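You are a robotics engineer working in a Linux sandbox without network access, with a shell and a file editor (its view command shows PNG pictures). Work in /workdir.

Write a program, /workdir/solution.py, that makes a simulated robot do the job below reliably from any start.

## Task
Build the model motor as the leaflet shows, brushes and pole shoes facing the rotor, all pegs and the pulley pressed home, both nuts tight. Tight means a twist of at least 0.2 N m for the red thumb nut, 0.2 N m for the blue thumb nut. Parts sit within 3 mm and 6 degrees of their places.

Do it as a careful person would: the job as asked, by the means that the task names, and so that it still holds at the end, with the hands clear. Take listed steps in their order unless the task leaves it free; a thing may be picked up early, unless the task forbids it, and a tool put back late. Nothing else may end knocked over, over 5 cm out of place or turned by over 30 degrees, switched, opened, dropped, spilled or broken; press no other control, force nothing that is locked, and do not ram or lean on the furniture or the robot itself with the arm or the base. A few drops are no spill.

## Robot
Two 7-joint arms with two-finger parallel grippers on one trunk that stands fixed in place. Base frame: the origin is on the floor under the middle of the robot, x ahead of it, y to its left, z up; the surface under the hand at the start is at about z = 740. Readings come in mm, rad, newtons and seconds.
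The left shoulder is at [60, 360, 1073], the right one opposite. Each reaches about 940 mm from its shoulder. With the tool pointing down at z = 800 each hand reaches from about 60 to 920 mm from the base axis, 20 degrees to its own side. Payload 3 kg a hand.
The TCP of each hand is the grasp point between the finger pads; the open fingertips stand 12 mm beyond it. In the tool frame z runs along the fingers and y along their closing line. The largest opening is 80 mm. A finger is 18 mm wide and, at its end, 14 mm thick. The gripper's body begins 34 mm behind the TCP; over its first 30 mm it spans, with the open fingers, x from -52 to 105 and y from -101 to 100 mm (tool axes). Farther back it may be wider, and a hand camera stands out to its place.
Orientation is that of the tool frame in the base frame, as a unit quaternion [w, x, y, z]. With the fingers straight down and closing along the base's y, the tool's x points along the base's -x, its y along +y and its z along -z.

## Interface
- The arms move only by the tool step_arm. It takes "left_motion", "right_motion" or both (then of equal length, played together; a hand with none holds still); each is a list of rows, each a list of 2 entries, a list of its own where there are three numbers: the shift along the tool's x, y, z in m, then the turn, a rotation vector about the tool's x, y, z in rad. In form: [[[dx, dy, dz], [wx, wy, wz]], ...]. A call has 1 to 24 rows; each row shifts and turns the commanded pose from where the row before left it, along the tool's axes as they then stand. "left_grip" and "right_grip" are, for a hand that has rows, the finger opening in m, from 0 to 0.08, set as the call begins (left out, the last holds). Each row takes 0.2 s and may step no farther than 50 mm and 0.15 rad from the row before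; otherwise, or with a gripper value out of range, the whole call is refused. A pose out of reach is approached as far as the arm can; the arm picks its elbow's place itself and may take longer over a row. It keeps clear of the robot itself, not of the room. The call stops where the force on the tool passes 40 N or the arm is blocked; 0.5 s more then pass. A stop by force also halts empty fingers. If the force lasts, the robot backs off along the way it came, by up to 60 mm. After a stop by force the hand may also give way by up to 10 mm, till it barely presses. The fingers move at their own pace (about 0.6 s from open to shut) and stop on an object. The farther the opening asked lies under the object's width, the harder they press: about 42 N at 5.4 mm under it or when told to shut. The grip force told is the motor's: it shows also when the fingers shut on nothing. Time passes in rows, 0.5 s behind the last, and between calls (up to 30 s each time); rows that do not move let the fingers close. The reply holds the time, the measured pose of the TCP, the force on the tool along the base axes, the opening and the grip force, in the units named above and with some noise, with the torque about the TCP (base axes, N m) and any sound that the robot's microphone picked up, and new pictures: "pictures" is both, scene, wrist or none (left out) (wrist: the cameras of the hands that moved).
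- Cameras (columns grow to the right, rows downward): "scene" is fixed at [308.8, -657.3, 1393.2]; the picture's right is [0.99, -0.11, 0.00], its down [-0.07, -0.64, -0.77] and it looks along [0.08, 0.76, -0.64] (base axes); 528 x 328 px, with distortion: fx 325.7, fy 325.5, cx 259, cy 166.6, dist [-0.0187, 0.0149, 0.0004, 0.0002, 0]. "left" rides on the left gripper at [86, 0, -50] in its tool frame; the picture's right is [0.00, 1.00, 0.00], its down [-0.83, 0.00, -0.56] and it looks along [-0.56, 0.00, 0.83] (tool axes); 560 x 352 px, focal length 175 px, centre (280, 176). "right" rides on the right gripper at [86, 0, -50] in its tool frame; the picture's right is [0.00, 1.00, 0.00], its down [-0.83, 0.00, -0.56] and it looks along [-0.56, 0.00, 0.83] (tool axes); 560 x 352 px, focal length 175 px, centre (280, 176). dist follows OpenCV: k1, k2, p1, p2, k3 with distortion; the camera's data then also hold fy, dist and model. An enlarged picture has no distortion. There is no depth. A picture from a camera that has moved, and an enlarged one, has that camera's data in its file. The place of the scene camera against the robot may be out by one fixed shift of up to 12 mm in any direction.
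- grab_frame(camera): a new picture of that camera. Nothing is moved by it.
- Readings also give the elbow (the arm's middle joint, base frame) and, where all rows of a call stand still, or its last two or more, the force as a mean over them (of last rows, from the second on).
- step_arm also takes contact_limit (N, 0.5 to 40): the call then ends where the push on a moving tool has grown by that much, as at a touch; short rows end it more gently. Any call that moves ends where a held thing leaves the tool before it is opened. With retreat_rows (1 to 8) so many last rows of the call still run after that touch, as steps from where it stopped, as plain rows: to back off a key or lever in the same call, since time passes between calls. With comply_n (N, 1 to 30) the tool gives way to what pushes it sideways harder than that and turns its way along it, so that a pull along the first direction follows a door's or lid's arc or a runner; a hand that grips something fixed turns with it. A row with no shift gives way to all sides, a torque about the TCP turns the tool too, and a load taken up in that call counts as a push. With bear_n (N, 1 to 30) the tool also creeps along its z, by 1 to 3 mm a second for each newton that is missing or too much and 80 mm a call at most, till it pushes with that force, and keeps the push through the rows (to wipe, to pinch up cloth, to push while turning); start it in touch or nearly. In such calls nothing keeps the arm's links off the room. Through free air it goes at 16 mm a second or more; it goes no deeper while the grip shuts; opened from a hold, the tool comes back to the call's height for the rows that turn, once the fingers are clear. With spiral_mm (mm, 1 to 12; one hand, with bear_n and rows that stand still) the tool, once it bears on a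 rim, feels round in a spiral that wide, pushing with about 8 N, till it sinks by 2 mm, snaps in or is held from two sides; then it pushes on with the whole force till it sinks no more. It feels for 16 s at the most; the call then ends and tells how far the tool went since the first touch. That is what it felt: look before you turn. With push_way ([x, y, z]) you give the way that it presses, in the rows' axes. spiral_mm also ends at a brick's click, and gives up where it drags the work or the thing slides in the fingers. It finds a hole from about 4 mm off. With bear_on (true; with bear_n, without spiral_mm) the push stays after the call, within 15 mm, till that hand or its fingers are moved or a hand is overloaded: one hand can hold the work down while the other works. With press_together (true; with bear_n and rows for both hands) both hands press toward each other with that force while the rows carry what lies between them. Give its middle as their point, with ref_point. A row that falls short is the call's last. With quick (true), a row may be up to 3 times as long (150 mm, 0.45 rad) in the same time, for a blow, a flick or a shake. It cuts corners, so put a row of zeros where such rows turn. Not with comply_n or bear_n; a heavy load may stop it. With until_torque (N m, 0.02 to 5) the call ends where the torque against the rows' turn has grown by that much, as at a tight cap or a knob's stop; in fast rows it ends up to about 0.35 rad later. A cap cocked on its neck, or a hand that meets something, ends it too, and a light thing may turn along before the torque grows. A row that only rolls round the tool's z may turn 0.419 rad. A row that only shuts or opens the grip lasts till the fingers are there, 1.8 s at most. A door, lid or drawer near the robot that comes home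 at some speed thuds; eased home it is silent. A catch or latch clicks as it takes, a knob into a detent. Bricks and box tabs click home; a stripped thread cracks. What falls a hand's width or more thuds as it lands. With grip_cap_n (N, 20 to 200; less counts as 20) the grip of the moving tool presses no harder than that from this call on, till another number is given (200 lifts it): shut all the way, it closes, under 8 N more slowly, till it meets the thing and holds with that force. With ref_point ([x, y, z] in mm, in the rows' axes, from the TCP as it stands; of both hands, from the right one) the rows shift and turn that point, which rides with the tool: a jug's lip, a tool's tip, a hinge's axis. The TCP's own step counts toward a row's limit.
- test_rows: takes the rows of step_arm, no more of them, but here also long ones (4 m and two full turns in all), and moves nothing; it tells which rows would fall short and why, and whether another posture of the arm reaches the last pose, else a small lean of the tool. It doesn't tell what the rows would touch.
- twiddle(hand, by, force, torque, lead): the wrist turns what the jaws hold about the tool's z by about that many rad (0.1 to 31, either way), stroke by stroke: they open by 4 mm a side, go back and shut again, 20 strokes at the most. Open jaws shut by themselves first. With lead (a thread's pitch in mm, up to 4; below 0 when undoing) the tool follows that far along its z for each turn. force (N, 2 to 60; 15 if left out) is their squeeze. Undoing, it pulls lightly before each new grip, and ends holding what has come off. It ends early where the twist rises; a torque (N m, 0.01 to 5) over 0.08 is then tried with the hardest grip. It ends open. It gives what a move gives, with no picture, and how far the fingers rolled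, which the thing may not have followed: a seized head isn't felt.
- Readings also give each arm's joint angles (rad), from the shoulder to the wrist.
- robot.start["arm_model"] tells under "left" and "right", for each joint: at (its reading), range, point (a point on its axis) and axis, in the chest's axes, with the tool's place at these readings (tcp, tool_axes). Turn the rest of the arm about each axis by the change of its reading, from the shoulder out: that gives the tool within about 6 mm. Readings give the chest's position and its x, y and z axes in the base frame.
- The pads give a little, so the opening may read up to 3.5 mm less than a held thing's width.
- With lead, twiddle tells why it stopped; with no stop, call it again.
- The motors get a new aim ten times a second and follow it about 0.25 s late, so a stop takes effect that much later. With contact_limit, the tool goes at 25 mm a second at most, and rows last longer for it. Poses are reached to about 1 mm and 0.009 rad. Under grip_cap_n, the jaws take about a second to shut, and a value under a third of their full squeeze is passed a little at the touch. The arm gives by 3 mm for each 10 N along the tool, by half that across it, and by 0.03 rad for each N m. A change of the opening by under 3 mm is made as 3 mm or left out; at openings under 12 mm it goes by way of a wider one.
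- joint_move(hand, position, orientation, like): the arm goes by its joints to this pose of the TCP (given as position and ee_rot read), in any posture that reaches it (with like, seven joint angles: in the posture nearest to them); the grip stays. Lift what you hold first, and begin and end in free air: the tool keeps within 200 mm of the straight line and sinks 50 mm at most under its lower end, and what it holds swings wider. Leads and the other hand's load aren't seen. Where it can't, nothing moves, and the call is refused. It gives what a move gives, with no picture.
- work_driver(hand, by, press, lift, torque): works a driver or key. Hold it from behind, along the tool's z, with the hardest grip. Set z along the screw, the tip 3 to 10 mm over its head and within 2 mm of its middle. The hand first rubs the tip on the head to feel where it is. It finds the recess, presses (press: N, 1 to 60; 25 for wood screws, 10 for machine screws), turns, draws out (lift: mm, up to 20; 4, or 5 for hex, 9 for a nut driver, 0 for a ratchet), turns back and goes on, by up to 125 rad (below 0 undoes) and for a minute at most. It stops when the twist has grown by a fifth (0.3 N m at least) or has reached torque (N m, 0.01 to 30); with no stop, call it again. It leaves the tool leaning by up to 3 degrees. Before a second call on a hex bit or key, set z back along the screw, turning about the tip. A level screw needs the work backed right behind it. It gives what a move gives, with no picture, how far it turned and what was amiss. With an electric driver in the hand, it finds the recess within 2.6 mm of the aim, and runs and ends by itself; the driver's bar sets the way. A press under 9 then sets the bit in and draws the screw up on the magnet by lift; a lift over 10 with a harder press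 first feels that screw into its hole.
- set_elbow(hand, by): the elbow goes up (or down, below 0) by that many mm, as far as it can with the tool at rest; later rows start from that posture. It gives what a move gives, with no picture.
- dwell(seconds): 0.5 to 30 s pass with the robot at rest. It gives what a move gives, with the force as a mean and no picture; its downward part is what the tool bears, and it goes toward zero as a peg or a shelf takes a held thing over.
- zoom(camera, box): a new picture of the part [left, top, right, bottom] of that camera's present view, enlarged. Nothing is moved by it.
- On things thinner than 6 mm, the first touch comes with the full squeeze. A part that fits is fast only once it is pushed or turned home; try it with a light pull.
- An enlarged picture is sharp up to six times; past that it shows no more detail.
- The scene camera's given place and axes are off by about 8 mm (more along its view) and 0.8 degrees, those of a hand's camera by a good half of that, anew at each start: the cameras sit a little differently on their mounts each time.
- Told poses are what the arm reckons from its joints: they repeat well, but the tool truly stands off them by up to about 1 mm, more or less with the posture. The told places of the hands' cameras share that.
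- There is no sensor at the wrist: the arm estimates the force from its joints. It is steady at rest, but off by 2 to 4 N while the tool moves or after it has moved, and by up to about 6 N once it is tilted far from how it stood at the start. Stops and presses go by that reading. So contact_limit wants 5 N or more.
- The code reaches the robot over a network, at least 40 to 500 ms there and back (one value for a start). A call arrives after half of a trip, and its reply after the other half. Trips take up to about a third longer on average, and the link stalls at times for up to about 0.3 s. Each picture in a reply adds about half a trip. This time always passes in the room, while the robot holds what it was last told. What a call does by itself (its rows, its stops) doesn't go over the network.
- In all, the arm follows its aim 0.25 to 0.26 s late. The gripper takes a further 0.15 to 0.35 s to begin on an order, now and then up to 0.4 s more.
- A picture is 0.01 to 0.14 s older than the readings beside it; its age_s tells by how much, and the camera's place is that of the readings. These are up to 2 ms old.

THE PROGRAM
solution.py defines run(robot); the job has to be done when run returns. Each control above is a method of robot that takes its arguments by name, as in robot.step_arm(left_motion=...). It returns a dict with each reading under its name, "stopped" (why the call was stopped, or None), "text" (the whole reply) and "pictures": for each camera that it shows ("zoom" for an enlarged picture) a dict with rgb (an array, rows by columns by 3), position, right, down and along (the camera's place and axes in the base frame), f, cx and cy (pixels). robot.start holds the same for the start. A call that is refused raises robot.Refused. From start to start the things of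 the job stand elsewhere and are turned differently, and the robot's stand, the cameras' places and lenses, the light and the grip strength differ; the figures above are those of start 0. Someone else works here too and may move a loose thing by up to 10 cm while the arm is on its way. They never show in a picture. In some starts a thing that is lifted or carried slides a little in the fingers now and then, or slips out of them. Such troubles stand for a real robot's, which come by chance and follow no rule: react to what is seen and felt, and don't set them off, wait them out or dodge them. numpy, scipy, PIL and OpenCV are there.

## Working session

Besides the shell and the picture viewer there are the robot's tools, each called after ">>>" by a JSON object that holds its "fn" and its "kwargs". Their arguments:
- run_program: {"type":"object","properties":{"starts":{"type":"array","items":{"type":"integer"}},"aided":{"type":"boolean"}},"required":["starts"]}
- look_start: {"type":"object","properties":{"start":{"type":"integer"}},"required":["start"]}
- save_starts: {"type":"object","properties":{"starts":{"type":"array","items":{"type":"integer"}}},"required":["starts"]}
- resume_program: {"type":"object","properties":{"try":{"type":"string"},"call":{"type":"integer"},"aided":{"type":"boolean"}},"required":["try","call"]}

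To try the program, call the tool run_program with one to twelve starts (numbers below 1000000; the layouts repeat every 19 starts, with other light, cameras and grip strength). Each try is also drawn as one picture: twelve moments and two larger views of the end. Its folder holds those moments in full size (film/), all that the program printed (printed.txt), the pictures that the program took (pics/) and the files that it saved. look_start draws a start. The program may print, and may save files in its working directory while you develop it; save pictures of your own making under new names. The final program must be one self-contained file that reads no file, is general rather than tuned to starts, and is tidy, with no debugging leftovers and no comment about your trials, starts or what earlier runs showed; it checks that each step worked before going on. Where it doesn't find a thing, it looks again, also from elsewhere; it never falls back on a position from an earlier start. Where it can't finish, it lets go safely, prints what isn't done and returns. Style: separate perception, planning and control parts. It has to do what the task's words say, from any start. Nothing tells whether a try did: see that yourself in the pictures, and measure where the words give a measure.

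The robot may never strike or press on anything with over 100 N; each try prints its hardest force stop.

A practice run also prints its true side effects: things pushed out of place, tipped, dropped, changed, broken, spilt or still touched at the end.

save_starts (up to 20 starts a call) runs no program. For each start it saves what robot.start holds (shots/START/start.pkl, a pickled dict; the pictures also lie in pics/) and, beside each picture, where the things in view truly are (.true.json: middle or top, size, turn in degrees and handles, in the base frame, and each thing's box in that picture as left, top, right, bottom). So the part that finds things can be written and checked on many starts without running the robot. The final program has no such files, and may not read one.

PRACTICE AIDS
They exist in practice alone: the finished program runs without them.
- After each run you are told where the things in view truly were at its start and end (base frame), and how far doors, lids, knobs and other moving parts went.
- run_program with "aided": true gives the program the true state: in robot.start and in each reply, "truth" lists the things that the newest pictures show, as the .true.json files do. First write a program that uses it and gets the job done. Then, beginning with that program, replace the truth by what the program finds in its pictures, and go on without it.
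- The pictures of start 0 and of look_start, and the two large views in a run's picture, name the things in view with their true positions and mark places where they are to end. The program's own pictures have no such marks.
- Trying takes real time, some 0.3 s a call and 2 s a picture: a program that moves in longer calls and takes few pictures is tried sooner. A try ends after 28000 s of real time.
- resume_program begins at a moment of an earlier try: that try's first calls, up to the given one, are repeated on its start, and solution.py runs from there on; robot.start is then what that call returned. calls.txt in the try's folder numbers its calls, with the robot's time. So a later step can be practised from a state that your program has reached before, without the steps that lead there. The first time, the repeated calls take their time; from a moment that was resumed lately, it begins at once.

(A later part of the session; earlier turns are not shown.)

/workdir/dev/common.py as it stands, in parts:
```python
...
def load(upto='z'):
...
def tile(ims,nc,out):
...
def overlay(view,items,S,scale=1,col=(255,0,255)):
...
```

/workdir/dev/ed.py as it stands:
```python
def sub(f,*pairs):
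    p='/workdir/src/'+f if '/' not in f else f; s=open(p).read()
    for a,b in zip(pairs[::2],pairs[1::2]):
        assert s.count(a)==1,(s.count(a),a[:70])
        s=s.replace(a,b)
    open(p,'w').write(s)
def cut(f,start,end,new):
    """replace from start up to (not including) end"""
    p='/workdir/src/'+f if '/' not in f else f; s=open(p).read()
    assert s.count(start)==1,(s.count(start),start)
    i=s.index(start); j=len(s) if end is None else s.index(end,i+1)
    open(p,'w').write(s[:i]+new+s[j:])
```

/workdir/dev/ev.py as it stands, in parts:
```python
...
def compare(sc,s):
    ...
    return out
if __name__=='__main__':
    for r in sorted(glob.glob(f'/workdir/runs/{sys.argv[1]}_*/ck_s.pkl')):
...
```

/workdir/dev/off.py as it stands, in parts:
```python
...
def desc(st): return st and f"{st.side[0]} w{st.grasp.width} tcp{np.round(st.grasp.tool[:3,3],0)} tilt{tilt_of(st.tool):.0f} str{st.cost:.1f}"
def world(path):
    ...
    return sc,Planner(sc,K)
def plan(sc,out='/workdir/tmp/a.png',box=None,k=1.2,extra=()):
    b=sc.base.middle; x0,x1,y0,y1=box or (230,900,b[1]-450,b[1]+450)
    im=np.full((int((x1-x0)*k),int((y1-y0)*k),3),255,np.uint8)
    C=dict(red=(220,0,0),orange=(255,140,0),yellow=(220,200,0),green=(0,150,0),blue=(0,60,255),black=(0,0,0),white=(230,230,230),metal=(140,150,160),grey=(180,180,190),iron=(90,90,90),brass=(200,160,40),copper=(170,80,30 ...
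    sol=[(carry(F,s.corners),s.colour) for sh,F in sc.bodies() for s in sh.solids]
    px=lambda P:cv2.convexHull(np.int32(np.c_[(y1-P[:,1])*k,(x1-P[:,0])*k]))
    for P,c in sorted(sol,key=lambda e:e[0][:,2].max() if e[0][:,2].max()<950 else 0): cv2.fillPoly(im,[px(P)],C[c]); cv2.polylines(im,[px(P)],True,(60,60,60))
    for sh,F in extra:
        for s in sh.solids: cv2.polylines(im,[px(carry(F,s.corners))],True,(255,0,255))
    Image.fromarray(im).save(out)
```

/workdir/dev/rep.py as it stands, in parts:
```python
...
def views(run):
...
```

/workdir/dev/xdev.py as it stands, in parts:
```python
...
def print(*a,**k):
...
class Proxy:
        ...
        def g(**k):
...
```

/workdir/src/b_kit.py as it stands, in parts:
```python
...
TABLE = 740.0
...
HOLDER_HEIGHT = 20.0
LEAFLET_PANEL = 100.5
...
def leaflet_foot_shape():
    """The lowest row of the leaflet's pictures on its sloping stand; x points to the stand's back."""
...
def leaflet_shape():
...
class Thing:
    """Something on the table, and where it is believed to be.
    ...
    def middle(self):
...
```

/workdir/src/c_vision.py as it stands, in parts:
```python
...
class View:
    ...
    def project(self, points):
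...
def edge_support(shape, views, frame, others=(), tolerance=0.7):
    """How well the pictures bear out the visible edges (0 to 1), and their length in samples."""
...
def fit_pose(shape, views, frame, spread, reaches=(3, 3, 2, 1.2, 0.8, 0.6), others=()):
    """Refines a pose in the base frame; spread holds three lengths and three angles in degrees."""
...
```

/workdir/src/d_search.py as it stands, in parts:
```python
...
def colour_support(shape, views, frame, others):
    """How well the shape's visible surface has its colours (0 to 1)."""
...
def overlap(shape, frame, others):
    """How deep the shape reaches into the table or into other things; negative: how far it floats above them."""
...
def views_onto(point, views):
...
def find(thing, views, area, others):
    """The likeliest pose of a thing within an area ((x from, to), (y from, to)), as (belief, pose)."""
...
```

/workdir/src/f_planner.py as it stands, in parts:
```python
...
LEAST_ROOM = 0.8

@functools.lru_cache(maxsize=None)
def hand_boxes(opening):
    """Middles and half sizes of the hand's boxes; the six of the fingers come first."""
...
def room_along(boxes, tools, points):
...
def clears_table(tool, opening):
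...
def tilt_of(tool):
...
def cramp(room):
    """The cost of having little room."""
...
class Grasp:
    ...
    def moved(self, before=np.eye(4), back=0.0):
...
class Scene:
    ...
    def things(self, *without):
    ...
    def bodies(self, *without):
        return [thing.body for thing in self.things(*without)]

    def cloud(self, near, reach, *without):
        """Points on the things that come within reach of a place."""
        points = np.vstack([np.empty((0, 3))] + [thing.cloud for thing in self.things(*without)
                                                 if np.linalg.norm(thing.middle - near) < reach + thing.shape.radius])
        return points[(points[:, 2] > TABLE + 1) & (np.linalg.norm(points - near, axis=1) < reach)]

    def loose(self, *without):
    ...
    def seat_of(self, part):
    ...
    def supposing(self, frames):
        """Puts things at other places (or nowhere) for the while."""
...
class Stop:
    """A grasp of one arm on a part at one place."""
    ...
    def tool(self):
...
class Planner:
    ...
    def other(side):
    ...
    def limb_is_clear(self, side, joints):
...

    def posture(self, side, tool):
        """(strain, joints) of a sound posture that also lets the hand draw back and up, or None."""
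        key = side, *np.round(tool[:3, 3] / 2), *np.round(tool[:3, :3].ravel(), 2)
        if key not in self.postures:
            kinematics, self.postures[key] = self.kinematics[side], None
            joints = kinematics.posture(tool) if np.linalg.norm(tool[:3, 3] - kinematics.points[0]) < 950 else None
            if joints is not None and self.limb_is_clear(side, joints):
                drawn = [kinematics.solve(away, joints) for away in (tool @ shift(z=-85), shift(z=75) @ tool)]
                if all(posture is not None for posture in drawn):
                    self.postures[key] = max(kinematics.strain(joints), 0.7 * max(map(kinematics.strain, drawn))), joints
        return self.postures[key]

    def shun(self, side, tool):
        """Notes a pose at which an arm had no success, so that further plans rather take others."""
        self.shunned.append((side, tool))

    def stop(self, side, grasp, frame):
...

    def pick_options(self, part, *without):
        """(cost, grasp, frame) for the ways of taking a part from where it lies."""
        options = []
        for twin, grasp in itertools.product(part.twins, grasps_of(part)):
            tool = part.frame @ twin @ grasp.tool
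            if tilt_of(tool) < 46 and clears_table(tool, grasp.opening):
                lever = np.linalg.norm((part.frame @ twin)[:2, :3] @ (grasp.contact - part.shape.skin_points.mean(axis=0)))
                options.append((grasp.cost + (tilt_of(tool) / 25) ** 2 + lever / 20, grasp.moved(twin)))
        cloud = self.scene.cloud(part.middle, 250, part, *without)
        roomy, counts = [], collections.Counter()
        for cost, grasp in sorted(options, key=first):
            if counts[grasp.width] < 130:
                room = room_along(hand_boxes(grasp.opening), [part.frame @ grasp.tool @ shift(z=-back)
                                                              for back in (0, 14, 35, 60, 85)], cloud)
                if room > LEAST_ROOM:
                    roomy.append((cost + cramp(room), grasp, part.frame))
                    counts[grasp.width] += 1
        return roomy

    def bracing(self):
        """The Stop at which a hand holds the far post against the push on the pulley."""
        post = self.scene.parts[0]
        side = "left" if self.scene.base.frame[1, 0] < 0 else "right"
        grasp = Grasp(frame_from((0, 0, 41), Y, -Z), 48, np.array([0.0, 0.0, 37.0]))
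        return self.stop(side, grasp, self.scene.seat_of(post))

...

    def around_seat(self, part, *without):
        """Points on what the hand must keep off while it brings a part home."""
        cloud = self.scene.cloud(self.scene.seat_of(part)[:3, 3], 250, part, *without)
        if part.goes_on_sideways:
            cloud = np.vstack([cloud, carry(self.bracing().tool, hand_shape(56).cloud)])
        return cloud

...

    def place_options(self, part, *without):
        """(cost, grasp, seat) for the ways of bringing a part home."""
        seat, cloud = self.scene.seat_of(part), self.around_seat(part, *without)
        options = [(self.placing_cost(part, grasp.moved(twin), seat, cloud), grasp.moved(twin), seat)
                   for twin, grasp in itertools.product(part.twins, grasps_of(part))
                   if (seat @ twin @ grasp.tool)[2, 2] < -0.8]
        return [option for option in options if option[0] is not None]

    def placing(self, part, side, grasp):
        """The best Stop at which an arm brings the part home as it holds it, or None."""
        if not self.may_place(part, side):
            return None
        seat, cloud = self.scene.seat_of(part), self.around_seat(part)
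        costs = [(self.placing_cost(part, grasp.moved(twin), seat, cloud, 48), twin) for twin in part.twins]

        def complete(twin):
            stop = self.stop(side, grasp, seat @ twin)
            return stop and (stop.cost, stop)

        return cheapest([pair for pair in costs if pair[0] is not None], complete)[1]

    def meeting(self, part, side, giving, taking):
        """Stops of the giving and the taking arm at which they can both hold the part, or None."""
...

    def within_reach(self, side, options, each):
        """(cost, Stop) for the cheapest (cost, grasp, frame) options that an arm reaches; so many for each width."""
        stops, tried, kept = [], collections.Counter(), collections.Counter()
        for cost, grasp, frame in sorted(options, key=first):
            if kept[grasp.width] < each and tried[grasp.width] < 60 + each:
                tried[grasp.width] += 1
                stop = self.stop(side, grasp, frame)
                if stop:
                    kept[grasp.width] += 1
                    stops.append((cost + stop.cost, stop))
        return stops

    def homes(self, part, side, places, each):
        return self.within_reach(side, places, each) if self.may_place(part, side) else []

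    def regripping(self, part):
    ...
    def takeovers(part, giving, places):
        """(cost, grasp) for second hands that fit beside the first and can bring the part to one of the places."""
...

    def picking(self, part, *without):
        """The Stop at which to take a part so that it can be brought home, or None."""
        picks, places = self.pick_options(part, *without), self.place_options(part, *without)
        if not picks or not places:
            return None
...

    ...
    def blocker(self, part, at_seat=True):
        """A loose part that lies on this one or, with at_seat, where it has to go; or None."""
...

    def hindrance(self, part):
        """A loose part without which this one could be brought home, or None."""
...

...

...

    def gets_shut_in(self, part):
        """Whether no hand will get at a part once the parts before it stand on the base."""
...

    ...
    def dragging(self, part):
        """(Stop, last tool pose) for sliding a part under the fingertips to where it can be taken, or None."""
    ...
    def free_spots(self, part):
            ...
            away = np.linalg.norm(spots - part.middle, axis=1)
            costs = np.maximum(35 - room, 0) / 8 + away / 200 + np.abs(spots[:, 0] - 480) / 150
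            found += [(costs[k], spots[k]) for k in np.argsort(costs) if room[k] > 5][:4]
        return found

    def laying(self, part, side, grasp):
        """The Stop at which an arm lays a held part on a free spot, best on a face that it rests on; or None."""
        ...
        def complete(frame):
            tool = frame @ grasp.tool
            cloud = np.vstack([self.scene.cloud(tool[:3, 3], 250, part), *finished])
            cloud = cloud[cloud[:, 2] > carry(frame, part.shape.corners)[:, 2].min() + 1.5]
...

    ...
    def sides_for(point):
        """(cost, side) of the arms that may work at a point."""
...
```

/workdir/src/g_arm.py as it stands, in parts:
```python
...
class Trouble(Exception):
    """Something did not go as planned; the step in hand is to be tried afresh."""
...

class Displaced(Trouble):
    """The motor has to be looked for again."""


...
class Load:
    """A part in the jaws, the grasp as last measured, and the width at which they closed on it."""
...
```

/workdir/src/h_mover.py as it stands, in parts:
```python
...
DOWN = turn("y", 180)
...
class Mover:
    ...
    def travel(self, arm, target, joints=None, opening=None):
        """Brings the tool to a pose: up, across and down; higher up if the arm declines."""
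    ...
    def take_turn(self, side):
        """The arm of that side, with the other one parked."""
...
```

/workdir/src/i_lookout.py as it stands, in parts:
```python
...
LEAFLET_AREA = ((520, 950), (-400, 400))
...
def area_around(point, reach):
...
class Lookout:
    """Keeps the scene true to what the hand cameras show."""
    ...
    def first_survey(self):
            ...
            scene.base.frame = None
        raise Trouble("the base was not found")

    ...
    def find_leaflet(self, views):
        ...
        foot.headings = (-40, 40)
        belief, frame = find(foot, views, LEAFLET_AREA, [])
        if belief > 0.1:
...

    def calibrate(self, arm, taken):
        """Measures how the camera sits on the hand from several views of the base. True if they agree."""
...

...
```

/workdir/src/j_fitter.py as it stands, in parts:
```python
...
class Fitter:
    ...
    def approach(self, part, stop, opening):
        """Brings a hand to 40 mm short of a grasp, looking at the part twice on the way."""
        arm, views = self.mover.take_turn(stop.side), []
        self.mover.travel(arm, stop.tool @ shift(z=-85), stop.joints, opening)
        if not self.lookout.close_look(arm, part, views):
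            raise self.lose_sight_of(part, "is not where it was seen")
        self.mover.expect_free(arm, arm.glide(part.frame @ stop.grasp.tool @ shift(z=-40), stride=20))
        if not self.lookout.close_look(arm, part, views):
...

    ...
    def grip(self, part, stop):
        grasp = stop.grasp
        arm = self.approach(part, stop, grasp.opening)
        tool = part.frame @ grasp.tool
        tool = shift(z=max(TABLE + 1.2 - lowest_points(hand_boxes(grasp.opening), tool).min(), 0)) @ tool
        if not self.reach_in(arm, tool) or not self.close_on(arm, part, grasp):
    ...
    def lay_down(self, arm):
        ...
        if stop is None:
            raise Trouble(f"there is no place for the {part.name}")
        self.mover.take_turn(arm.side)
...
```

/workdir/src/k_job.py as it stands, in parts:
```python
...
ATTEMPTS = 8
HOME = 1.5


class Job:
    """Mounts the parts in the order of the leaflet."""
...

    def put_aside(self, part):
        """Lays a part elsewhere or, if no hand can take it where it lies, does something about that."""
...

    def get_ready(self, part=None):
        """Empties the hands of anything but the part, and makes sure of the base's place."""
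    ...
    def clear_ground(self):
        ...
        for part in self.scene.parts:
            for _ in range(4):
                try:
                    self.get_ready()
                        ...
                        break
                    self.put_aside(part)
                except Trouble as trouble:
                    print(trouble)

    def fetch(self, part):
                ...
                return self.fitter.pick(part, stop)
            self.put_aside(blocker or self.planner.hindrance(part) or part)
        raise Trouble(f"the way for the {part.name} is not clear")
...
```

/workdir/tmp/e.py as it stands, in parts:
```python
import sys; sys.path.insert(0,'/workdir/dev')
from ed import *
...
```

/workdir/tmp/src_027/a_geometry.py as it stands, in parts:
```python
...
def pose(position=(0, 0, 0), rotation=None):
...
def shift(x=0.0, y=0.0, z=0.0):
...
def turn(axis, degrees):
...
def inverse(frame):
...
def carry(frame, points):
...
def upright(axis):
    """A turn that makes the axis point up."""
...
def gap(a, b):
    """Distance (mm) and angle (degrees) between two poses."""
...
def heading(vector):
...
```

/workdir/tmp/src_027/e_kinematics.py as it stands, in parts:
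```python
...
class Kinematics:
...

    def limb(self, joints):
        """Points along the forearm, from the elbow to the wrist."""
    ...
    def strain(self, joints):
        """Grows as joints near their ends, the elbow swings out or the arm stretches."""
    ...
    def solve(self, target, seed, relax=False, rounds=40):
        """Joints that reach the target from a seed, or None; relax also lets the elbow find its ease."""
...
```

```bash
cd /workdir; cat > tmp/t.py <<'E'
import sys; sys.path.insert(0,'/workdir/dev')
from rep import *
for run in ('031_start28','027_start3','031_start24','027_start16'):
    sc,pl=world(run+'/ck_o'); V=views(run); sh=leaflet_foot_shape(); f=sc.fixtures[0].frame
    fs=[fit_pose(sh, V, f @ shift(y=k * LEAFLET_PANEL), (4, 4, 0.1, 0.1, 0.1, 1)) for k in range(-2, 3)]
    print([np.round(edge_support(sh,V,g,(),1.2),2).tolist() for g in fs])
    if run=='031_start28': ims=[overlay(V[k],[(sh,f)],S,0.6)[150:] for k in (3,7)]
    if run=='031_start24':
        p=sc.parts[1]; pt=np.array((711,15,747.)); b,g=find(p,V,area_around(pt,40),sc.bodies(p)); W=views_onto(pt,V); print(b,carry(g,p.shape.middle),edge_support(p.shape,W,g,sc.bodies(p),1.2),colour_support(p.shape,W,g,sc.bodies(p)),overlap(p.shape,g,sc.bodies(p)))
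        ims.append(np.hstack([cv2.getRectSubPix(overlay(v,[(p.shape,g)],S),(220,220),tuple(v.project(pt).tolist())) for v in W[:3]]))
tile(ims,1,'/workdir/tmp/a.png')
E
python3 tmp/t.py
```

```text
[[0.21, 958.17], [0.22, 1221.66], [0.24, 1369.95], [0.24, 1348.62], [0.21, 1460.07]]
[[0.43, 922.93], [0.57, 930.0], [0.79, 989.76], [0.57, 941.44], [0.42, 916.58]]
[[0.37, 946.52], [0.47, 1095.46], [0.72, 1069.55], [0.54, 978.97], [0.41, 1014.78]]
0.4904282476412445 [709.95  15.02 748.95] (np.float64(0.4904282476412445), np.float64(755.8522334192565)) 0.6631783247820877 -1.6026085589824106
[[0.62, 474.84], [0.65, 609.0], [0.75, 762.86], [0.52, 860.9], [0.36, 884.69]]
```

View /workdir/tmp/a.png

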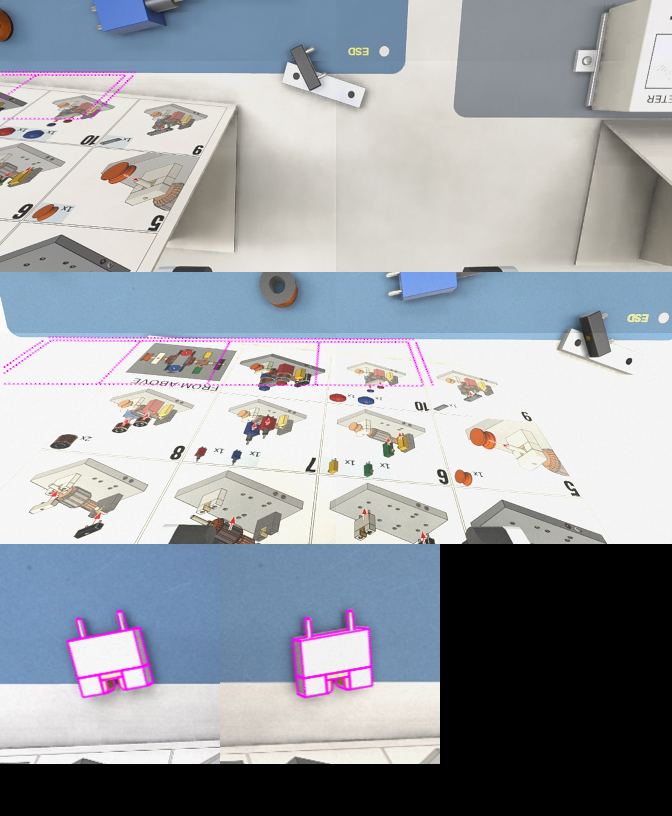

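```bash
cd /workdir; cat > tmp/e.py <<'E'
import sys; sys.path.insert(0,'/workdir/dev')
from ed import *
cut('i_lookout.py','''        belief, frame = find(foot, views, LEAFLET_AREA, [])''','''    def calibrate(''','''        finds = [find(foot, [view], LEAFLET_AREA, []) for view in views if view.camera[0, 3] > 550]
        frames = [fit_pose(foot.shape, views, frame @ shift(y=k * LEAFLET_PANEL), (4, 4, 0.1, 0.1, 0.1, 1))
                  for belief, frame in sorted(finds, key=first)[-3:] if belief > 0.1 for k in range(-2, 3)]
        if frames:
            frame = max(frames, key=lambda place: edge_support(foot.shape, views, place, (), 1.2)[0])
            self.scene.fixtures = [Thing("leaflet", leaflet_shape(), [], [], frame)]

''')
E
python3 tmp/e.py; cat > tmp/t.py <<'E'
import sys; sys.path.insert(0,'/workdir/dev')
from rep import *
from ev import compare
class M: planner=None
for run in sys.argv[1:]:
    sc,pl=world(run+'/ck_o'); V=views(run); t=time.process_time(); lo=Lookout(sc,M); lo.find_leaflet(V); f=sc.fixtures[0].frame
    print(run,[c for c in compare(sc,int(run.split('start')[1])) if 'leaf' in c],round(edge_support(leaflet_foot_shape(),V,f,(),1.2)[0],2),(f[:2,3]-sc.base.middle[:2]).round(),round(heading(f[:3,0]),1),round(time.process_time()-t))
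E
export OMP_NUM_THREADS=1; (python3 tmp/t.py 031_start28 027_start3 027_start16 031_start20 031_start23 031_start24 031_start25 031_start26 & python3 tmp/t.py 031_start27 031_start29 031_start30 031_start31 027_start13 027_start17 027_start2 025_start0; wait) 2>&1 | tail -20
```

```text
031_start28 [] 0.42 [199. -15.] -5.5 2
027_start3 [] 0.79 [188.  -1.] 0.4 2
027_start16 [] 0.74 [228.  24.] 10.4 2
031_start20 [] 0.77 [222.  41.] -6.4 2
031_start23 [] 0.77 [206. 133.] -0.2 2
031_start24 [] 0.71 [225.   8.] 2.5 2
031_start25 [] 0.78 [207. 108.] -2.4 2
031_start26 [] 0.78 [213. -45.] -1.8 2
031_start27 [] 0.79 [208.  -0.] 4.1 2
031_start29 [] 0.79 [206. -96.] -5.8 2
031_start30 [] 0.75 [210.  50.] -8.7 2
031_start31 [] 0.75 [228. -23.] 11.4 2
027_start13 [] 0.76 [219. -24.] -10.6 2
027_start17 [] 0.73 [206.  96.] -6.8 2
027_start2 [] 0.73 [198.  42.] 2.5 2
025_start0 [] 0.72 [227.  -7.] -0.2 2
```

```bash
cd /workdir; cat > dev/dry.py <<'E'
from off import *
import builtins, types
def dry(run,verbose=False):
    st=pickle.load(open(f'/workdir/runs/{run}.pkl','rb')); sc0,_=world(run)
    class R: start=st['start']; Refused=ValueError
    job=Job(R); sc=job.scene; ev=[]
    for t,u in zip([sc.base,*sc.holders,*sc.parts],[sc0.base,*sc0.holders,*sc0.parts]): t.frame=u.frame; t.mounted=u.mounted
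    sc.fixtures=sc0.fixtures; mv=job.mover; pl=job.planner
    def put(arm,tool,j=None):
        arm.tool=arm.aim=tool; jj=arm.kinematics.solve(tool,arm.joints if j is None else j)
        if jj is None: ev.append('IK!')
        else: arm.joints=jj
        if arm.load: arm.load.part.frame=tool@inverse(arm.load.grasp.tool)
        return {'stopped':None,'text':''}
    for a in mv.arms.values():
        a.glide=lambda *t,a=a,opening=None,**k:(setattr(a,'width',opening or a.width),put(a,t[-1]))[1]
        a.swing=lambda t,j,a=a:put(a,t,j)
    def locate(t):
        if t.frame is None: raise Trouble('not found '+t.name)
    job.lookout.locate=locate; job.lookout.first_survey=lambda:None; job.lookout.check_seating=lambda a,p:0.0
    F=job.fitter
    def pick(part,stop):
        arm=mv.take_turn(stop.side); mv.travel(arm,stop.tool@shift(z=-85),stop.joints,stop.grasp.opening); put(arm,stop.tool)
        arm.load=Load(part,stop.grasp,stop.grasp.width); put(arm,shift(z=45)@stop.tool); ev.append(part.name.split()[0][:2]+part.name.split()[-1][:2]+':'+stop.side[0]+f'{tilt_of(stop.tool):.0f}'); return arm
    def drag(part,stop,end):
        arm=mv.take_turn(stop.side); mv.travel(arm,stop.tool@shift(z=-85),stop.joints,stop.grasp.width); part.frame=end@inverse(stop.tool)@part.frame; put(arm,shift(z=50)@end); ev.append('DRAG '+part.name)
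    def hand_over(g,giving,taking):
        part,t=g.load.part,g.other; mv.travel(g,giving.tool,giving.joints); mv.travel(t,taking.tool@shift(z=-70),taking.joints,taking.grasp.opening); put(t,taking.tool)
        g.load=None; t.load=Load(part,taking.grasp,taking.grasp.width); put(g,g.tool@shift(z=-60)); ev[-1]+='H'; return t
    def lay_down(arm):
        part=arm.load.part; stop=pl.laying(part,arm.side,arm.load.grasp)
        if stop is None: raise Trouble('no place')
        mv.take_turn(arm.side); mv.travel(arm,shift(z=70)@stop.tool,stop.joints); put(arm,stop.tool); arm.load=None; put(arm,stop.tool@shift(z=-45)); ev[-1]+='LAY'
    def bring_home(arm,stop):
        part=arm.load.part; mv.take_turn(arm.side); mv.travel(arm,shift(z=40)@pose(-(part.travel+6)*sc.seat_of(part)[:3,:3]@part.way)@stop.tool,stop.joints)
        if part.goes_on_sideways:
            b=pl.bracing(); mv.travel(arm.other,b.tool@shift(z=-50),b.joints,56)
        put(arm,stop.tool); arm.load=None; part.frame=sc.seat_of(part); part.tight=True; put(arm,stop.tool@shift(z=-40)); ev[-1]+=f'{tilt_of(stop.tool):.0f}'.rjust(3,'_'); return True
    F.pick,F.drag,F.hand_over,F.lay_down,F.bring_home=pick,drag,hand_over,lay_down,bring_home
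    sys.modules['sol'].print=lambda *a:ev.append('['+str(a[0])[:44]+']'); sys.modules['sol'].ATTEMPTS=2
    t=time.process_time(); job.run(); print(run[4:],round(time.process_time()-t),' '.join(e for e in ev if verbose or not(':' in e and 'LAY' not in e and '[' not in e)),flush=True)
    return job
if __name__=='__main__':
    for r in sys.argv[1:]:
        try: dry(r if '/' in r else r+'/ck_o',os.environ.get('V'))
        except Exception: import traceback; print(r,traceback.format_exc()[-600:])
E
cd dev; export OMP_NUM_THREADS=1; (timeout 570 python3 dry.py 031_start28 027_start3 027_start16/ck_s 031_start20 031_start23 031_start24/ck_s 031_start25 031_start26 & timeout 570 python3 dry.py 031_start27 031_start29 031_start30 031_start31 027_start13 027_start17 027_start2 025_start0; wait) 2>&1 | cut -c1-420
```

```text
start28/ck_o 44 blpo:r0LAY whpo:r0LAY whca:r1LAY whca:r0LAY whca:r0LAY whca:r0LAY whca:r0LAY [the way for the white cap is not clear] whca:r0LAY whca:r0LAY whca:r0LAY whca:r0LAY whca:r0LAY [the way for the white cap is not clear] [not done: white cap, pulley, yellow brush ho]
start27/ck_o 48 blpo:l0LAY [the motor is built]
start3/ck_o 37 [no hand can take the blue pole shoe] [no hand can take the blue pole shoe] [no hand can take the blue pole shoe] [no hand can take the blue pole shoe] [no hand can take the blue pole shoe] [no hand can take the blue pole shoe] [not done: blue pole shoe, first coil, second]
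start29/ck_o 43 DRAG black cap [the motor is built]
start16/ck_s 33 DRAG yellow brush holder DRAG green brush holder brbr:r6LAY whca:r0LAY whca:r0LAY whca:r0LAY whca:r0LAY whca:r0LAY [the way for the white cap is not clear] whca:r0LAY whca:r0LAY whca:r0LAY whca:r0LAY whca:r0LAY [the way for the white cap is not clear] [not done: white cap, pulley, yellow brush ho]
start30/ck_o 42 blca:l3LAY renu:l23LAY [the motor is built]
start20/ck_o 43 whpo:r14LAY blsh:l22LAY [the motor is built]
start31/ck_o 49 brbr:r0LAY blpo:r15LAY resh:l15LAY [the motor is built]
start13/ck_o 52 resh:l6LAY DRAG white post whpo:r0LAY [the right arm has no free way]__0 [the motor is built]
start17/ck_o 31 blsh:r7LAY whca:r30LAY whca:r0LAY whca:r0LAY whca:r0LAY whca:r0LAY [the way for the white cap is not clear] whca:r0LAY whca:r0LAY whca:r0LAY whca:r0LAY whca:r0LAY [the way for the white cap is not clear] [not done: white cap, pulley, yellow brush ho]
start2/ck_o 44 DRAG yellow brush holder DRAG blue pole shoe grho:r30LAY blsh:r8LAY [the motor is built]
start0/ck_o 45 blsh:l8LAY DRAG bridge [the motor is built]
start23/ck_o 365 [no hand can take the bridge] [no hand can take the bridge] [no hand can take the bridge] [no hand can take the bridge] blca:l0LAY whca:r0LAY whca:r0LAY whca:r0LAY whca:r0LAY whca:r0LAY [the way for the white cap is not clear] whca:r0LAY whca:r0LAY whca:r0LAY whca:r0LAY whca:r0LAY [the way for the white cap is not clear] [not done: white cap, pulley, yellow brush ho]
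start24/ck_s 40 [the motor is built]
```

```bash
cd /workdir; cat > tmp/t.py <<'E'
import sys; sys.path.insert(0,'/workdir/dev')
from off import *
def upto(run,k):
    sc,pl=world(run)
    for p in sc.parts[:k]: p.frame=sc.seat_of(p); p.mounted=True
    return sc,pl,sc.parts[k]
for run in ('027_start17/ck_o','031_start28/ck_o','027_start16/ck_s','031_start30/ck_o'):
    sc,pl,p=upto(run,4); print(run,sc.base.middle.round(),p.middle.round())
    picks,places=pl.pick_options(p),pl.place_options(p); print(len(picks),len(places),collections.Counter(g.width for _,g,_ in places),collections.Counter(g.width for _,g,_ in picks))
    for side in ('left','right'):
        H=pl.homes(p,side,places,60); P=pl.within_reach(pl.other(side),picks,30)
        n=[len(pl.takeovers(p,st.grasp,H)) for _,st in P]
        print(' home',side,len(H),collections.Counter(s.grasp.width for _,s in H),'picks other',len(P),'takeovers',sum(np.array(n)>0))
        m=[pl.meeting(p,st.side,st.grasp,t)[1] is not None for _,st in P for _,t in pl.takeovers(p,st.grasp,H)[:2]]; print('  meet',sum(m),len(m))
    print(desc(pl.picking(p)))
E
python3 tmp/t.py
```

```text
027_start17/ck_o [ 500. -150.  751.] [ 305. -424.  747.]
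40 72 Counter({47.5: 72}) Counter({47.5: 20, 14.5: 20})
 home left 56 Counter({47.5: 56}) picks other 4 takeovers 0
  meet 0 0
 home right 60 Counter({47.5: 60}) picks other 0 takeovers 0
  meet 0 0
None
031_start28/ck_o [ 450. -151.  751.] [ 375. -563.  751.]
60 72 Counter({47.5: 72}) Counter({47.5: 44, 14.5: 16})
 home left 56 Counter({47.5: 56}) picks other 46 takeovers 0
  meet 0 0
 home right 56 Counter({47.5: 56}) picks other 0 takeovers 0
  meet 0 0
None
027_start16/ck_s [ 600. -100.  750.] [ 633. -414.  747.]
36 0 Counter() Counter({47.5: 18, 14.5: 18})
 home left 0 Counter() picks other 36 takeovers 0
  meet 0 0
 home right 0 Counter() picks other 0 takeovers 0
  meet 0 0
None
031_start30/ck_o [550.  50. 752.] [ 440. -349.  747.]
32 72 Counter({47.5: 72}) Counter({47.5: 18, 14.5: 14})
 home left 56 Counter({47.5: 56}) picks other 32 takeovers 12
  meet 24 24
 home right 56 Counter({47.5: 56}) picks other 2 takeovers 0
  meet 0 0
r w14.5 tcp[10. -0.  8.] tilt0 str0.1
```

```bash
cd /workdir; cat > tmp/t.py <<'E'
import sys; sys.path.insert(0,'/workdir/dev')
from off import *
def upto(run,k):
    sc,pl=world(run)
    for p in sc.parts[:k]: p.frame=sc.seat_of(p); p.mounted=True
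    return sc,pl,sc.parts[k]
for run in ('027_start17/ck_o','031_start28/ck_o','031_start30/ck_o'):
    sc,pl,p=upto(run,4); print(run,p.frame[2])
    picks,places=pl.pick_options(p),pl.place_options(p)
    H=pl.homes(p,'left',places,60); Hall=[(c,Stop('left',g,f,None,0)) for c,g,f in places]
    for c,g,f in sorted(picks,key=first):
        if g.width<20: print('  ',g.tool[:3,3].round(),g.tool[:3,2].round(1),round(c,1),pl.stop('right',g,f) is not None,len(pl.takeovers(p,g,H)),len(pl.takeovers(p,g,Hall)))
print(sorted({(tuple(s.grasp.tool[:3,3].round().tolist()),tuple(s.grasp.tool[:3,2].round(1).tolist())) for _,s in H})[:30])
E
python3 tmp/t.py | awk 'NR%2==1 || /start/' | cut -c1-900
```

```text
027_start17/ck_o [  1.     0.    -0.   746.64]
   [ 7. -0.  8.] [-1.  0.  0.] 0.6 False 0 8
   [ 7. -0.  8.] [-1.  0.  0.] 0.6 False 0 8
   [10. -0.  8.] [-1.  0.  0.] 0.6 False 0 8
   [10. -0.  8.] [-1.  0.  0.] 0.6 False 0 8
   [10.  3.  8.] [-1.  -0.3  0. ] 1.3 False 0 8
   [10. -3.  8.] [-1.   0.3  0. ] 1.3 False 0 8
   [10.  3.  8.] [-1.  -0.3  0. ] 1.3 False 0 8
   [10. -3.  8.] [-1.   0.3  0. ] 1.3 False 0 8
   [ 9. -5.  8.] [-0.9  0.5  0. ] 2.3 False 0 0
   [ 9. -5.  8.] [-0.9  0.5  0. ] 2.3 False 0 0
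031_start28/ck_o [  0.97   0.02   0.24 750.29]
   [10. -0.  8.] [-1.  0.  0.] 0.9 True 0 8
   [10. -0.  8.] [-1.  0.  0.] 0.9 True 0 8
   [ 7. -0.  8.] [-1.  0.  0.] 0.9 True 0 8
   [ 7. -0.  8.] [-1.  0.  0.] 0.9 True 0 8
   [10.  3.  8.] [-1.  -0.3  0. ] 1.5 True 0 8
   [10.  3.  8.] [-1.  -0.3  0. ] 1.6 True 0 8
   [10. -3.  8.] [-1.   0.3  0. ] 1.7 True 0 8
   [10. -3.  8.] [-1.   0.3  0. ] 1.7 True 0 8
031_start30/ck_o [  1.    -0.     0.   746.78]
   [10. -0.  8.] [-1.  0.  0.] 0.6 True 8 8
   [10. -0.  8.] [-1.  0.  0.] 0.6 True 8 8
   [ 7. -0.  8.] [-1.  0.  0.] 1.0 True 8 8
   [ 7. -0.  8.] [-1.  0.  0.] 1.0 True 8 8
   [10.  3.  8.] [-1.  -0.3  0. ] 1.3 True 8 8
   [10.  3.  8.] [-1.  -0.3  0. ] 1.3 True 8 8
   [9. 5. 8.] [-0.9 -0.5  0. ] 2.3 True 0 0
```

```bash
cd /workdir; cat > tmp/t.py <<'E'
import sys; sys.path.insert(0,'/workdir/dev')
from off import *
sc,pl=world('027_start17/ck_o'); sc.fixtures=[]; K=pl.kinematics['right']; rng=np.random.default_rng(0); R=[]
for i in range(1500):
    t=shift(rng.uniform(230,800),rng.uniform(-600,450),rng.uniform(750,790))@turn('z',rng.uniform(0,360))@turn('x',rng.uniform(0,45))@turn('z',rng.uniform(0,360))@DOWN
    p=pl.posture('right',t); ok=p is not None and p[0]<=6
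    d=[np.linalg.norm(carry(a,(0,0,-207))-K.points[0]) for a in (t,t@shift(z=-85),shift(z=75)@t)]
    R.append((ok,min(d),max(d)))
R=np.array(R)
for lo in range(140,360,15): m=(R[:,1]>=lo)&(R[:,1]<lo+15); print(lo,m.sum(),int(R[m,0].sum()),end=' | ')
print()
for lo in range(680,860,15): m=(R[:,2]>=lo)&(R[:,2]<lo+15); print(lo,m.sum(),int(R[m,0].sum()),end=' | ')
E
python3 tmp/t.py; cat > tmp/t.py <<'E'
import sys; sys.path.insert(0,'/workdir/dev')
from off import *
ims=[]
for run,box in(('027_start3/ck_o',(480,760,-330,30)),('031_start23/ck_o',(400,680,-230,130))):
    sc,pl=world(run); plan(sc,box=box,k=1.3); ims.append(np.array(Image.open('/workdir/tmp/a.png')))
tile(ims,2,'/workdir/tmp/a.png')
E
python3 tmp/t.py
```

```text
140 4 0 | 155 4 0 | 170 3 0 | 185 10 1 | 200 10 0 | 215 11 4 | 230 13 7 | 245 13 3 | 260 17 4 | 275 11 4 | 290 23 10 | 305 19 15 | 320 26 22 | 335 27 23 | 350 28 27 | 
680 37 32 | 695 50 43 | 710 33 30 | 725 42 35 | 740 42 37 | 755 37 32 | 770 34 32 | 785 29 19 | 800 20 3 | 815 32 0 | 830 26 0 | 845 27 0 | 
```

View /workdir/tmp/a.png

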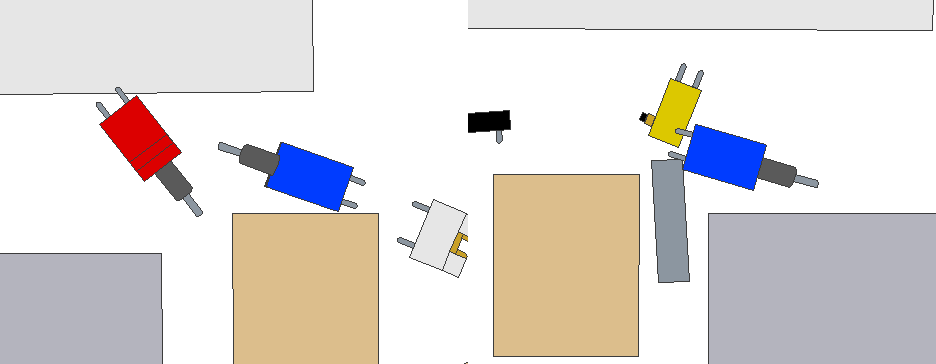

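```bash
cd /workdir; cat > tmp/e.py <<'E'
import sys; sys.path.insert(0,'/workdir/dev')
from ed import *
sub('e_kinematics.py','''    def limb(self, joints):''','''    def may_reach(self, tool):
        """A quick test: whether the wrist would be neither too near to the shoulder nor too far from it."""
        return 210 < np.linalg.norm(carry(tool, (0, 0, -207)) - self.points[0]) < 815

    def limb(self, joints):''')
cut('f_planner.py','''    def posture(self, side, tool):''','''    def shun(''','''    def posture(self, side, tool):
        """(strain, joints) of a sound posture that also lets the hand draw back and up, or None."""
        key = side, *np.round(tool[:3, 3] / 2), *np.round(tool[:3, :3].ravel(), 2)
        if key not in self.postures:
            kinematics, self.postures[key] = self.kinematics[side], None
            aways = tool @ shift(z=-85), shift(z=75) @ tool
            joints = kinematics.posture(tool) if all(map(kinematics.may_reach, (tool, *aways))) else None
            if joints is not None and self.limb_is_clear(side, joints):
                drawn = [kinematics.solve(away, joints) for away in aways]
                if all(posture is not None for posture in drawn):
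                    self.postures[key] = max(kinematics.strain(joints), 0.7 * max(map(kinematics.strain, drawn))), joints
        return self.postures[key]

''')
cut('f_planner.py','''    def pick_options(self, part, *without):''','''    def bracing(''','''    def pick_options(self, part, skews=(0,)):
        """(cost, grasp, frame) for the ways of taking a part from where it lies.

        With a skew (degrees) the jaws come at it askance, and turn it to that frame as they shut.
        """
        options, centre = [], part.shape.skin_points.mean(axis=0)
        for twin, grasp, skew in itertools.product(part.twins, grasps_of(part), skews):
            grasp, frame = grasp.moved(twin), part.frame
            if skew:
                frame = frame @ grasp.tool @ turn("x", skew) @ inverse(grasp.tool)
            tool = frame @ grasp.tool
            if tilt_of(tool) < 46 and clears_table(tool, grasp.opening):
                lever = np.linalg.norm(frame[:2, :3] @ (grasp.contact - centre))
                options.append((grasp.cost + (tilt_of(tool) / 25) ** 2 + lever / 20 + abs(skew) / 4, grasp, frame))
        cloud = self.scene.cloud(part.middle, 250, part)
        roomy, counts = [], collections.Counter()
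        for cost, grasp, frame in sorted(options, key=first):
            if counts[kind_of(grasp, frame)] < 70:
                room = room_along(hand_boxes(grasp.opening), [frame @ grasp.tool @ shift(z=-back)
                                                              for back in (0, 14, 35, 60, 85)], cloud)
                if room > LEAST_ROOM:
                    roomy.append((cost + cramp(room), grasp, frame))
                    counts[kind_of(grasp, frame)] += 1
        return roomy

''')
sub('f_planner.py','''@functools.lru_cache(maxsize=None)
def grasps_of(''','''def kind_of(grasp, frame):
    """Searches are spread over these kinds of grasps, so that no one kind uses up their patience."""
    return grasp.width, round(tilt_of(frame @ grasp.tool) / 15)


@functools.lru_cache(maxsize=None)
def grasps_of(''',
'def around_seat(self, part, *without):','def around_seat(self, part):','[:3, 3], 250, part, *without)','[:3, 3], 250, part)',
'def place_options(self, part, *without):','def place_options(self, part):','self.around_seat(part, *without)','self.around_seat(part)',
'def picking(self, part, *without):','def picking(self, part):','self.pick_options(part, *without), self.place_options(part, *without)','self.pick_options(part), self.place_options(part)',
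'''    def cloud(self, near, reach, *without):''','''    def cloud(self, near, reach, without):''','for thing in self.things(*without)\n                                                 if','for thing in self.things(without)\n                                                 if')
cut('f_planner.py','''    def within_reach(''','''    def homes(''','''    def within_reach(self, side, options, each):
        """(cost, Stop) for the cheapest (cost, grasp, frame) options that an arm reaches; so many for each width."""
        stops, families, failed, kept = [], set(), collections.Counter(), collections.Counter()
        for cost, grasp, frame in sorted(options, key=first):
            if kept[grasp.width] < each and failed[kind_of(grasp, frame)] < 40 and grasp.family not in families:
                stop = self.stop(side, grasp, frame)
                if stop:
                    stops.append((cost + stop.cost, stop))
                    kept[grasp.width] += 1
                    families.update([grasp.family] if stop.cost < 0.5 else [])
                else:
                    failed[kind_of(grasp, frame)] += 1
        return stops

''')
cut('f_planner.py','''    def hindrance(''','''    def gets_shut_in(''','''    def hindrance(self, part, plan):
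        """A loose part nearby without which, or else without which and its fellows, plan(part) succeeds; or None."""
        def distance(other):
            return min(np.linalg.norm(other.middle - place) for place in (part.middle, self.scene.seat_of(part)[:3, 3]))

        def succeeds_without(others):
            with self.scene.supposing(dict.fromkeys(others)):
                return plan(part) is not None

        near = [other for other in sorted(self.scene.loose(part), key=distance) if distance(other) < 125][:4]
        if not near or not succeeds_without(near):
            return None
        for other in near[:0:-1] + near[:1]:
            rest = [kept for kept in near if kept is not other]
            near = rest if rest and succeeds_without(rest) else near
        return near[0]

    def lifting(self, part, skews=(0,)):
        """The Stop at which to take a part just to lay it elsewhere, or None."""
        picks = self.pick_options(part, skews)
        return min(((bias + cost, stop) for bias, side in self.sides_for(part.middle)
                    for cost, stop in self.within_reach(side, picks, 8)), key=first, default=(0, None))[1]

''')
sub('f_planner.py','''            costs = np.maximum(35 - room, 0) / 8 + away / 200 + np.abs(spots[:, 0] - 480) / 150
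''','''            costs = np.maximum(35 - room, 0) / 8 + away / 200 + 2 * (away < 70)
            costs += np.abs(spots[:, 0] - 480) / 150 + np.maximum(np.abs(spots[:, 1]) - 330, 0) / 100
''')
cut('k_job.py','''    def put_aside(''','''    def get_ready(''','''    def put_aside(self, part, depth=3):
        """Lays a part elsewhere or, if no hand can take it where it lies, does something about that."""
        planner, fitter = self.planner, self.fitter
        other = planner.blocker(part, False) if depth else None
        if other is None:
            if stop := planner.lifting(part) or planner.lifting(part, SKEWS):
                return fitter.lay_down(fitter.pick(part, stop))
            if drag := planner.dragging(part):
                return fitter.drag(part, *drag)
            other = depth and (planner.hindrance(part, planner.lifting) or planner.hindrance(part, planner.dragging))
        if not other:
            raise Impasse(f"no hand can take the {part.name}")
        return self.put_aside(other, depth - 1)

''')
sub('k_job.py','HOME = 1.5\n','HOME = 1.5\nSKEWS = (-10, -5, 5, 10)\n','self.planner.hindrance(part) or part','self.planner.hindrance(part, self.planner.picking) or part',
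'''            for _ in range(4):
''','''            for _ in range(6):
''','''                    self.put_aside(part)
                except Trouble''','''                    self.put_aside(part)
                except Impasse:
                    break
                except Trouble''')
sub('g_arm.py','''class Displaced(Trouble):''','''class Impasse(Trouble):
    """There is no plan for things as they are believed to lie."""


class Displaced(Trouble):''')
sub('j_fitter.py','''        arm, views = self.mover.take_turn(stop.side), []
''','''        arm, views, in_part = self.mover.take_turn(stop.side), [], inverse(part.frame) @ stop.tool
''','part.frame @ stop.grasp.tool @ shift(z=-40)','part.frame @ in_part @ shift(z=-40)',
'''        grasp = stop.grasp
        arm = self.approach(part, stop, grasp.opening)
        tool = part.frame @ grasp.tool
''','''        grasp, skew = stop.grasp, inverse(part.frame) @ stop.frame
        arm = self.approach(part, stop, grasp.opening + gap(skew, np.eye(4))[1] / 4)
        part.frame = part.frame @ skew
        tool = part.frame @ grasp.tool
''')
E
python3 tmp/e.py;cd dev; export OMP_NUM_THREADS=1; (timeout 570 python3 dry.py 031_start28 027_start3 027_start16 031_start25 031_start26 027_start17 & timeout 570 python3 dry.py 031_start23 027_start2 031_start20; wait) 2>&1 | cut -c1-420
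```

```text
start28/ck_o 57 blpo:r0LAY whpo:r0LAY whca:r1LAY blsh:r7LAY [the motor is built]
start3/ck_o 39 blsh:r25LAY [the motor is built]
start16/ck_o 9 DRAG yellow brush holder DRAG green brush holder [not found black post] [not found black post] [not done: black post, white post, rotor, bla]
start25/ck_o 43 whca:r0LAY [the motor is built]
start26/ck_o 53 DRAG yellow brush holder blca:r0LAY [the motor is built]
start23/ck_o 230 blsh:r2LAY yeho:r0LAY DRAG bridge blca:l0LAY blca:r0LAY blca:r0LAY blca:r0LAY blca:r0LAY [the way for the black cap is not clear] blca:r0LAY blca:r0LAY blca:r0LAY blca:r0LAY blca:r0LAY [the way for the black cap is not clear] [not done: black cap, white cap, pulley, yell]
start17/ck_o 39 blsh:r7LAY whca:r30LAY [the motor is built]
start2/ck_o 41 DRAG yellow brush holder blsh:r12LAY grho:r30LAY grho:r15LAY [the motor is built]
start20/ck_o 41 whpo:r14LAY blsh:l22LAY [the motor is built]
```

```bash
cd /workdir; cat > tmp/t.py <<'E'
import sys; sys.path.insert(0,'/workdir/dev')
from off import *
def upto(run,k):
    sc,pl=world(run)
    for p in sc.parts[:k]: p.frame=sc.seat_of(p); p.mounted=True
    return sc,pl,sc.parts[k]
for run in ('031_start23/ck_o','031_start28/ck_o',):
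    sc,pl,p=upto(run,3); p.frame=shift(480,-250,HOLDER_HEIGHT+TABLE+6.7)@turn('z',20)@upright(X)@shift(z=-7.5) if 0 else p.frame
    picks,places=pl.pick_options(p),pl.place_options(p); print(len(picks),len(places),collections.Counter(g.width for _,g,_ in places),collections.Counter(g.width for _,g,_ in picks))
    for side in ('left','right'):
        H=pl.homes(p,side,places,60); P=pl.within_reach(pl.other(side),picks,30)
        n=[len(pl.takeovers(p,st.grasp,H)) for _,st in P]
        print(' home',side,len(H),collections.Counter(s.grasp.width for _,s in H),'picks other',len(P),'takeovers',sum(np.array(n)>0))
        m=[pl.meeting(p,st.side,st.grasp,t)[1] is not None for _,st in P for _,t in pl.takeovers(p,st.grasp,H)[:2]]; print('  meet',sum(m),len(m))
    print(desc(pl.picking(p)))
E
python3 tmp/t.py
```

```text
14 188 Counter({13.5: 116, 47.5: 72}) Counter({47.5: 14})
 home left 106 Counter({13.5: 58, 47.5: 48}) picks other 12 takeovers 0
  meet 0 0
 home right 100 Counter({13.5: 60, 47.5: 40}) picks other 14 takeovers 0
  meet 0 0
None
46 188 Counter({13.5: 116, 47.5: 72}) Counter({47.5: 26, 14.5: 20})
 home left 108 Counter({13.5: 58, 47.5: 50}) picks other 40 takeovers 12
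  meet 24 24
 home right 100 Counter({13.5: 60, 47.5: 40}) picks other 44 takeovers 16
  meet 32 32
r w14.5 tcp[10. -0.  8.] tilt1 str0.0
```

```bash
cd /workdir; cat > tmp/t.py <<'E'
import sys; sys.path.insert(0,'/workdir/dev')
from dry import *
Job.clear_ground=lambda s:None
om=Job.mount
Job.mount=lambda s,p: om(s,p) if s.scene.parts.index(p)<4 else False
job=dry('031_start23/ck_o',1); sc,pl=job.scene,job.planner; p=sc.parts[3]
print(p.frame[:3])
if not p.mounted:
    picks,places=pl.pick_options(p),pl.place_options(p); print(len(picks),len(places),collections.Counter(g.width for _,g,_ in places),collections.Counter(g.width for _,g,_ in picks))
plan(sc,box=(230,700,-480,380),k=0.8)
E
python3 tmp/t.py
```

```text
start23/ck_o 12 blpo:l0H__0 whpo:r0H__0 roro:r0__0 blca:l0LAY blca:r0H_30 [not done: white cap, pulley, yellow brush ho]
[[ -0.     1.     0.   450.69]
 [ -1.    -0.    -0.   -75.98]
 [ -0.    -0.     1.   803.04]]
```

```bash
cd /workdir; cat > tmp/t.py <<'E'
import sys; sys.path.insert(0,'/workdir/dev')
from dry import *
om=Job.mount
Job.mount=lambda s,p: om(s,p) if s.scene.parts.index(p)<3 else False
job=dry('031_start23/ck_o',1); sc,pl=job.scene,job.planner; p=sc.parts[3]
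st=pickle.load(open('/workdir/runs/031_start23/ck_o.pkl','rb')); st['frames']=[t.frame for t in [sc.base,*sc.holders,*sc.parts]]; st['mounted']=[p.mounted for p in sc.parts]
pickle.dump(st,open('/workdir/runs/031_start23/ck_x.pkl','wb'))
plan(sc,box=(230,700,-480,380),k=0.8)
for i in range(3):
    picks,places=pl.pick_options(p),pl.place_options(p); print(p.middle.round(),p.frame[2,:3],len(picks),len(places),collections.Counter(g.width for _,g,_ in places),collections.Counter(g.width for _,g,_ in picks),desc(pl.picking(p)))
    job.put_aside(p)
E
python3 tmp/t.py
```

```text
start23/ck_o 215 blsh:r2LAY yeho:r0LAY DRAG bridge blpo:l0H__0 whpo:r0H__0 roro:r0__0 [not done: black cap, white cap, pulley, yell]
[582. 121. 747.] [1. 0. 0.] 14 186 Counter({13.5: 116, 47.5: 70}) Counter({47.5: 14}) None
[ 580. -110.  747.] [1. 0. 0.] 16 186 Counter({13.5: 116, 47.5: 70}) Counter({47.5: 16}) None
[ 580. -170.  747.] [1. 0. 0.] 12 186 Counter({13.5: 116, 47.5: 70}) Counter({47.5: 12}) None
```

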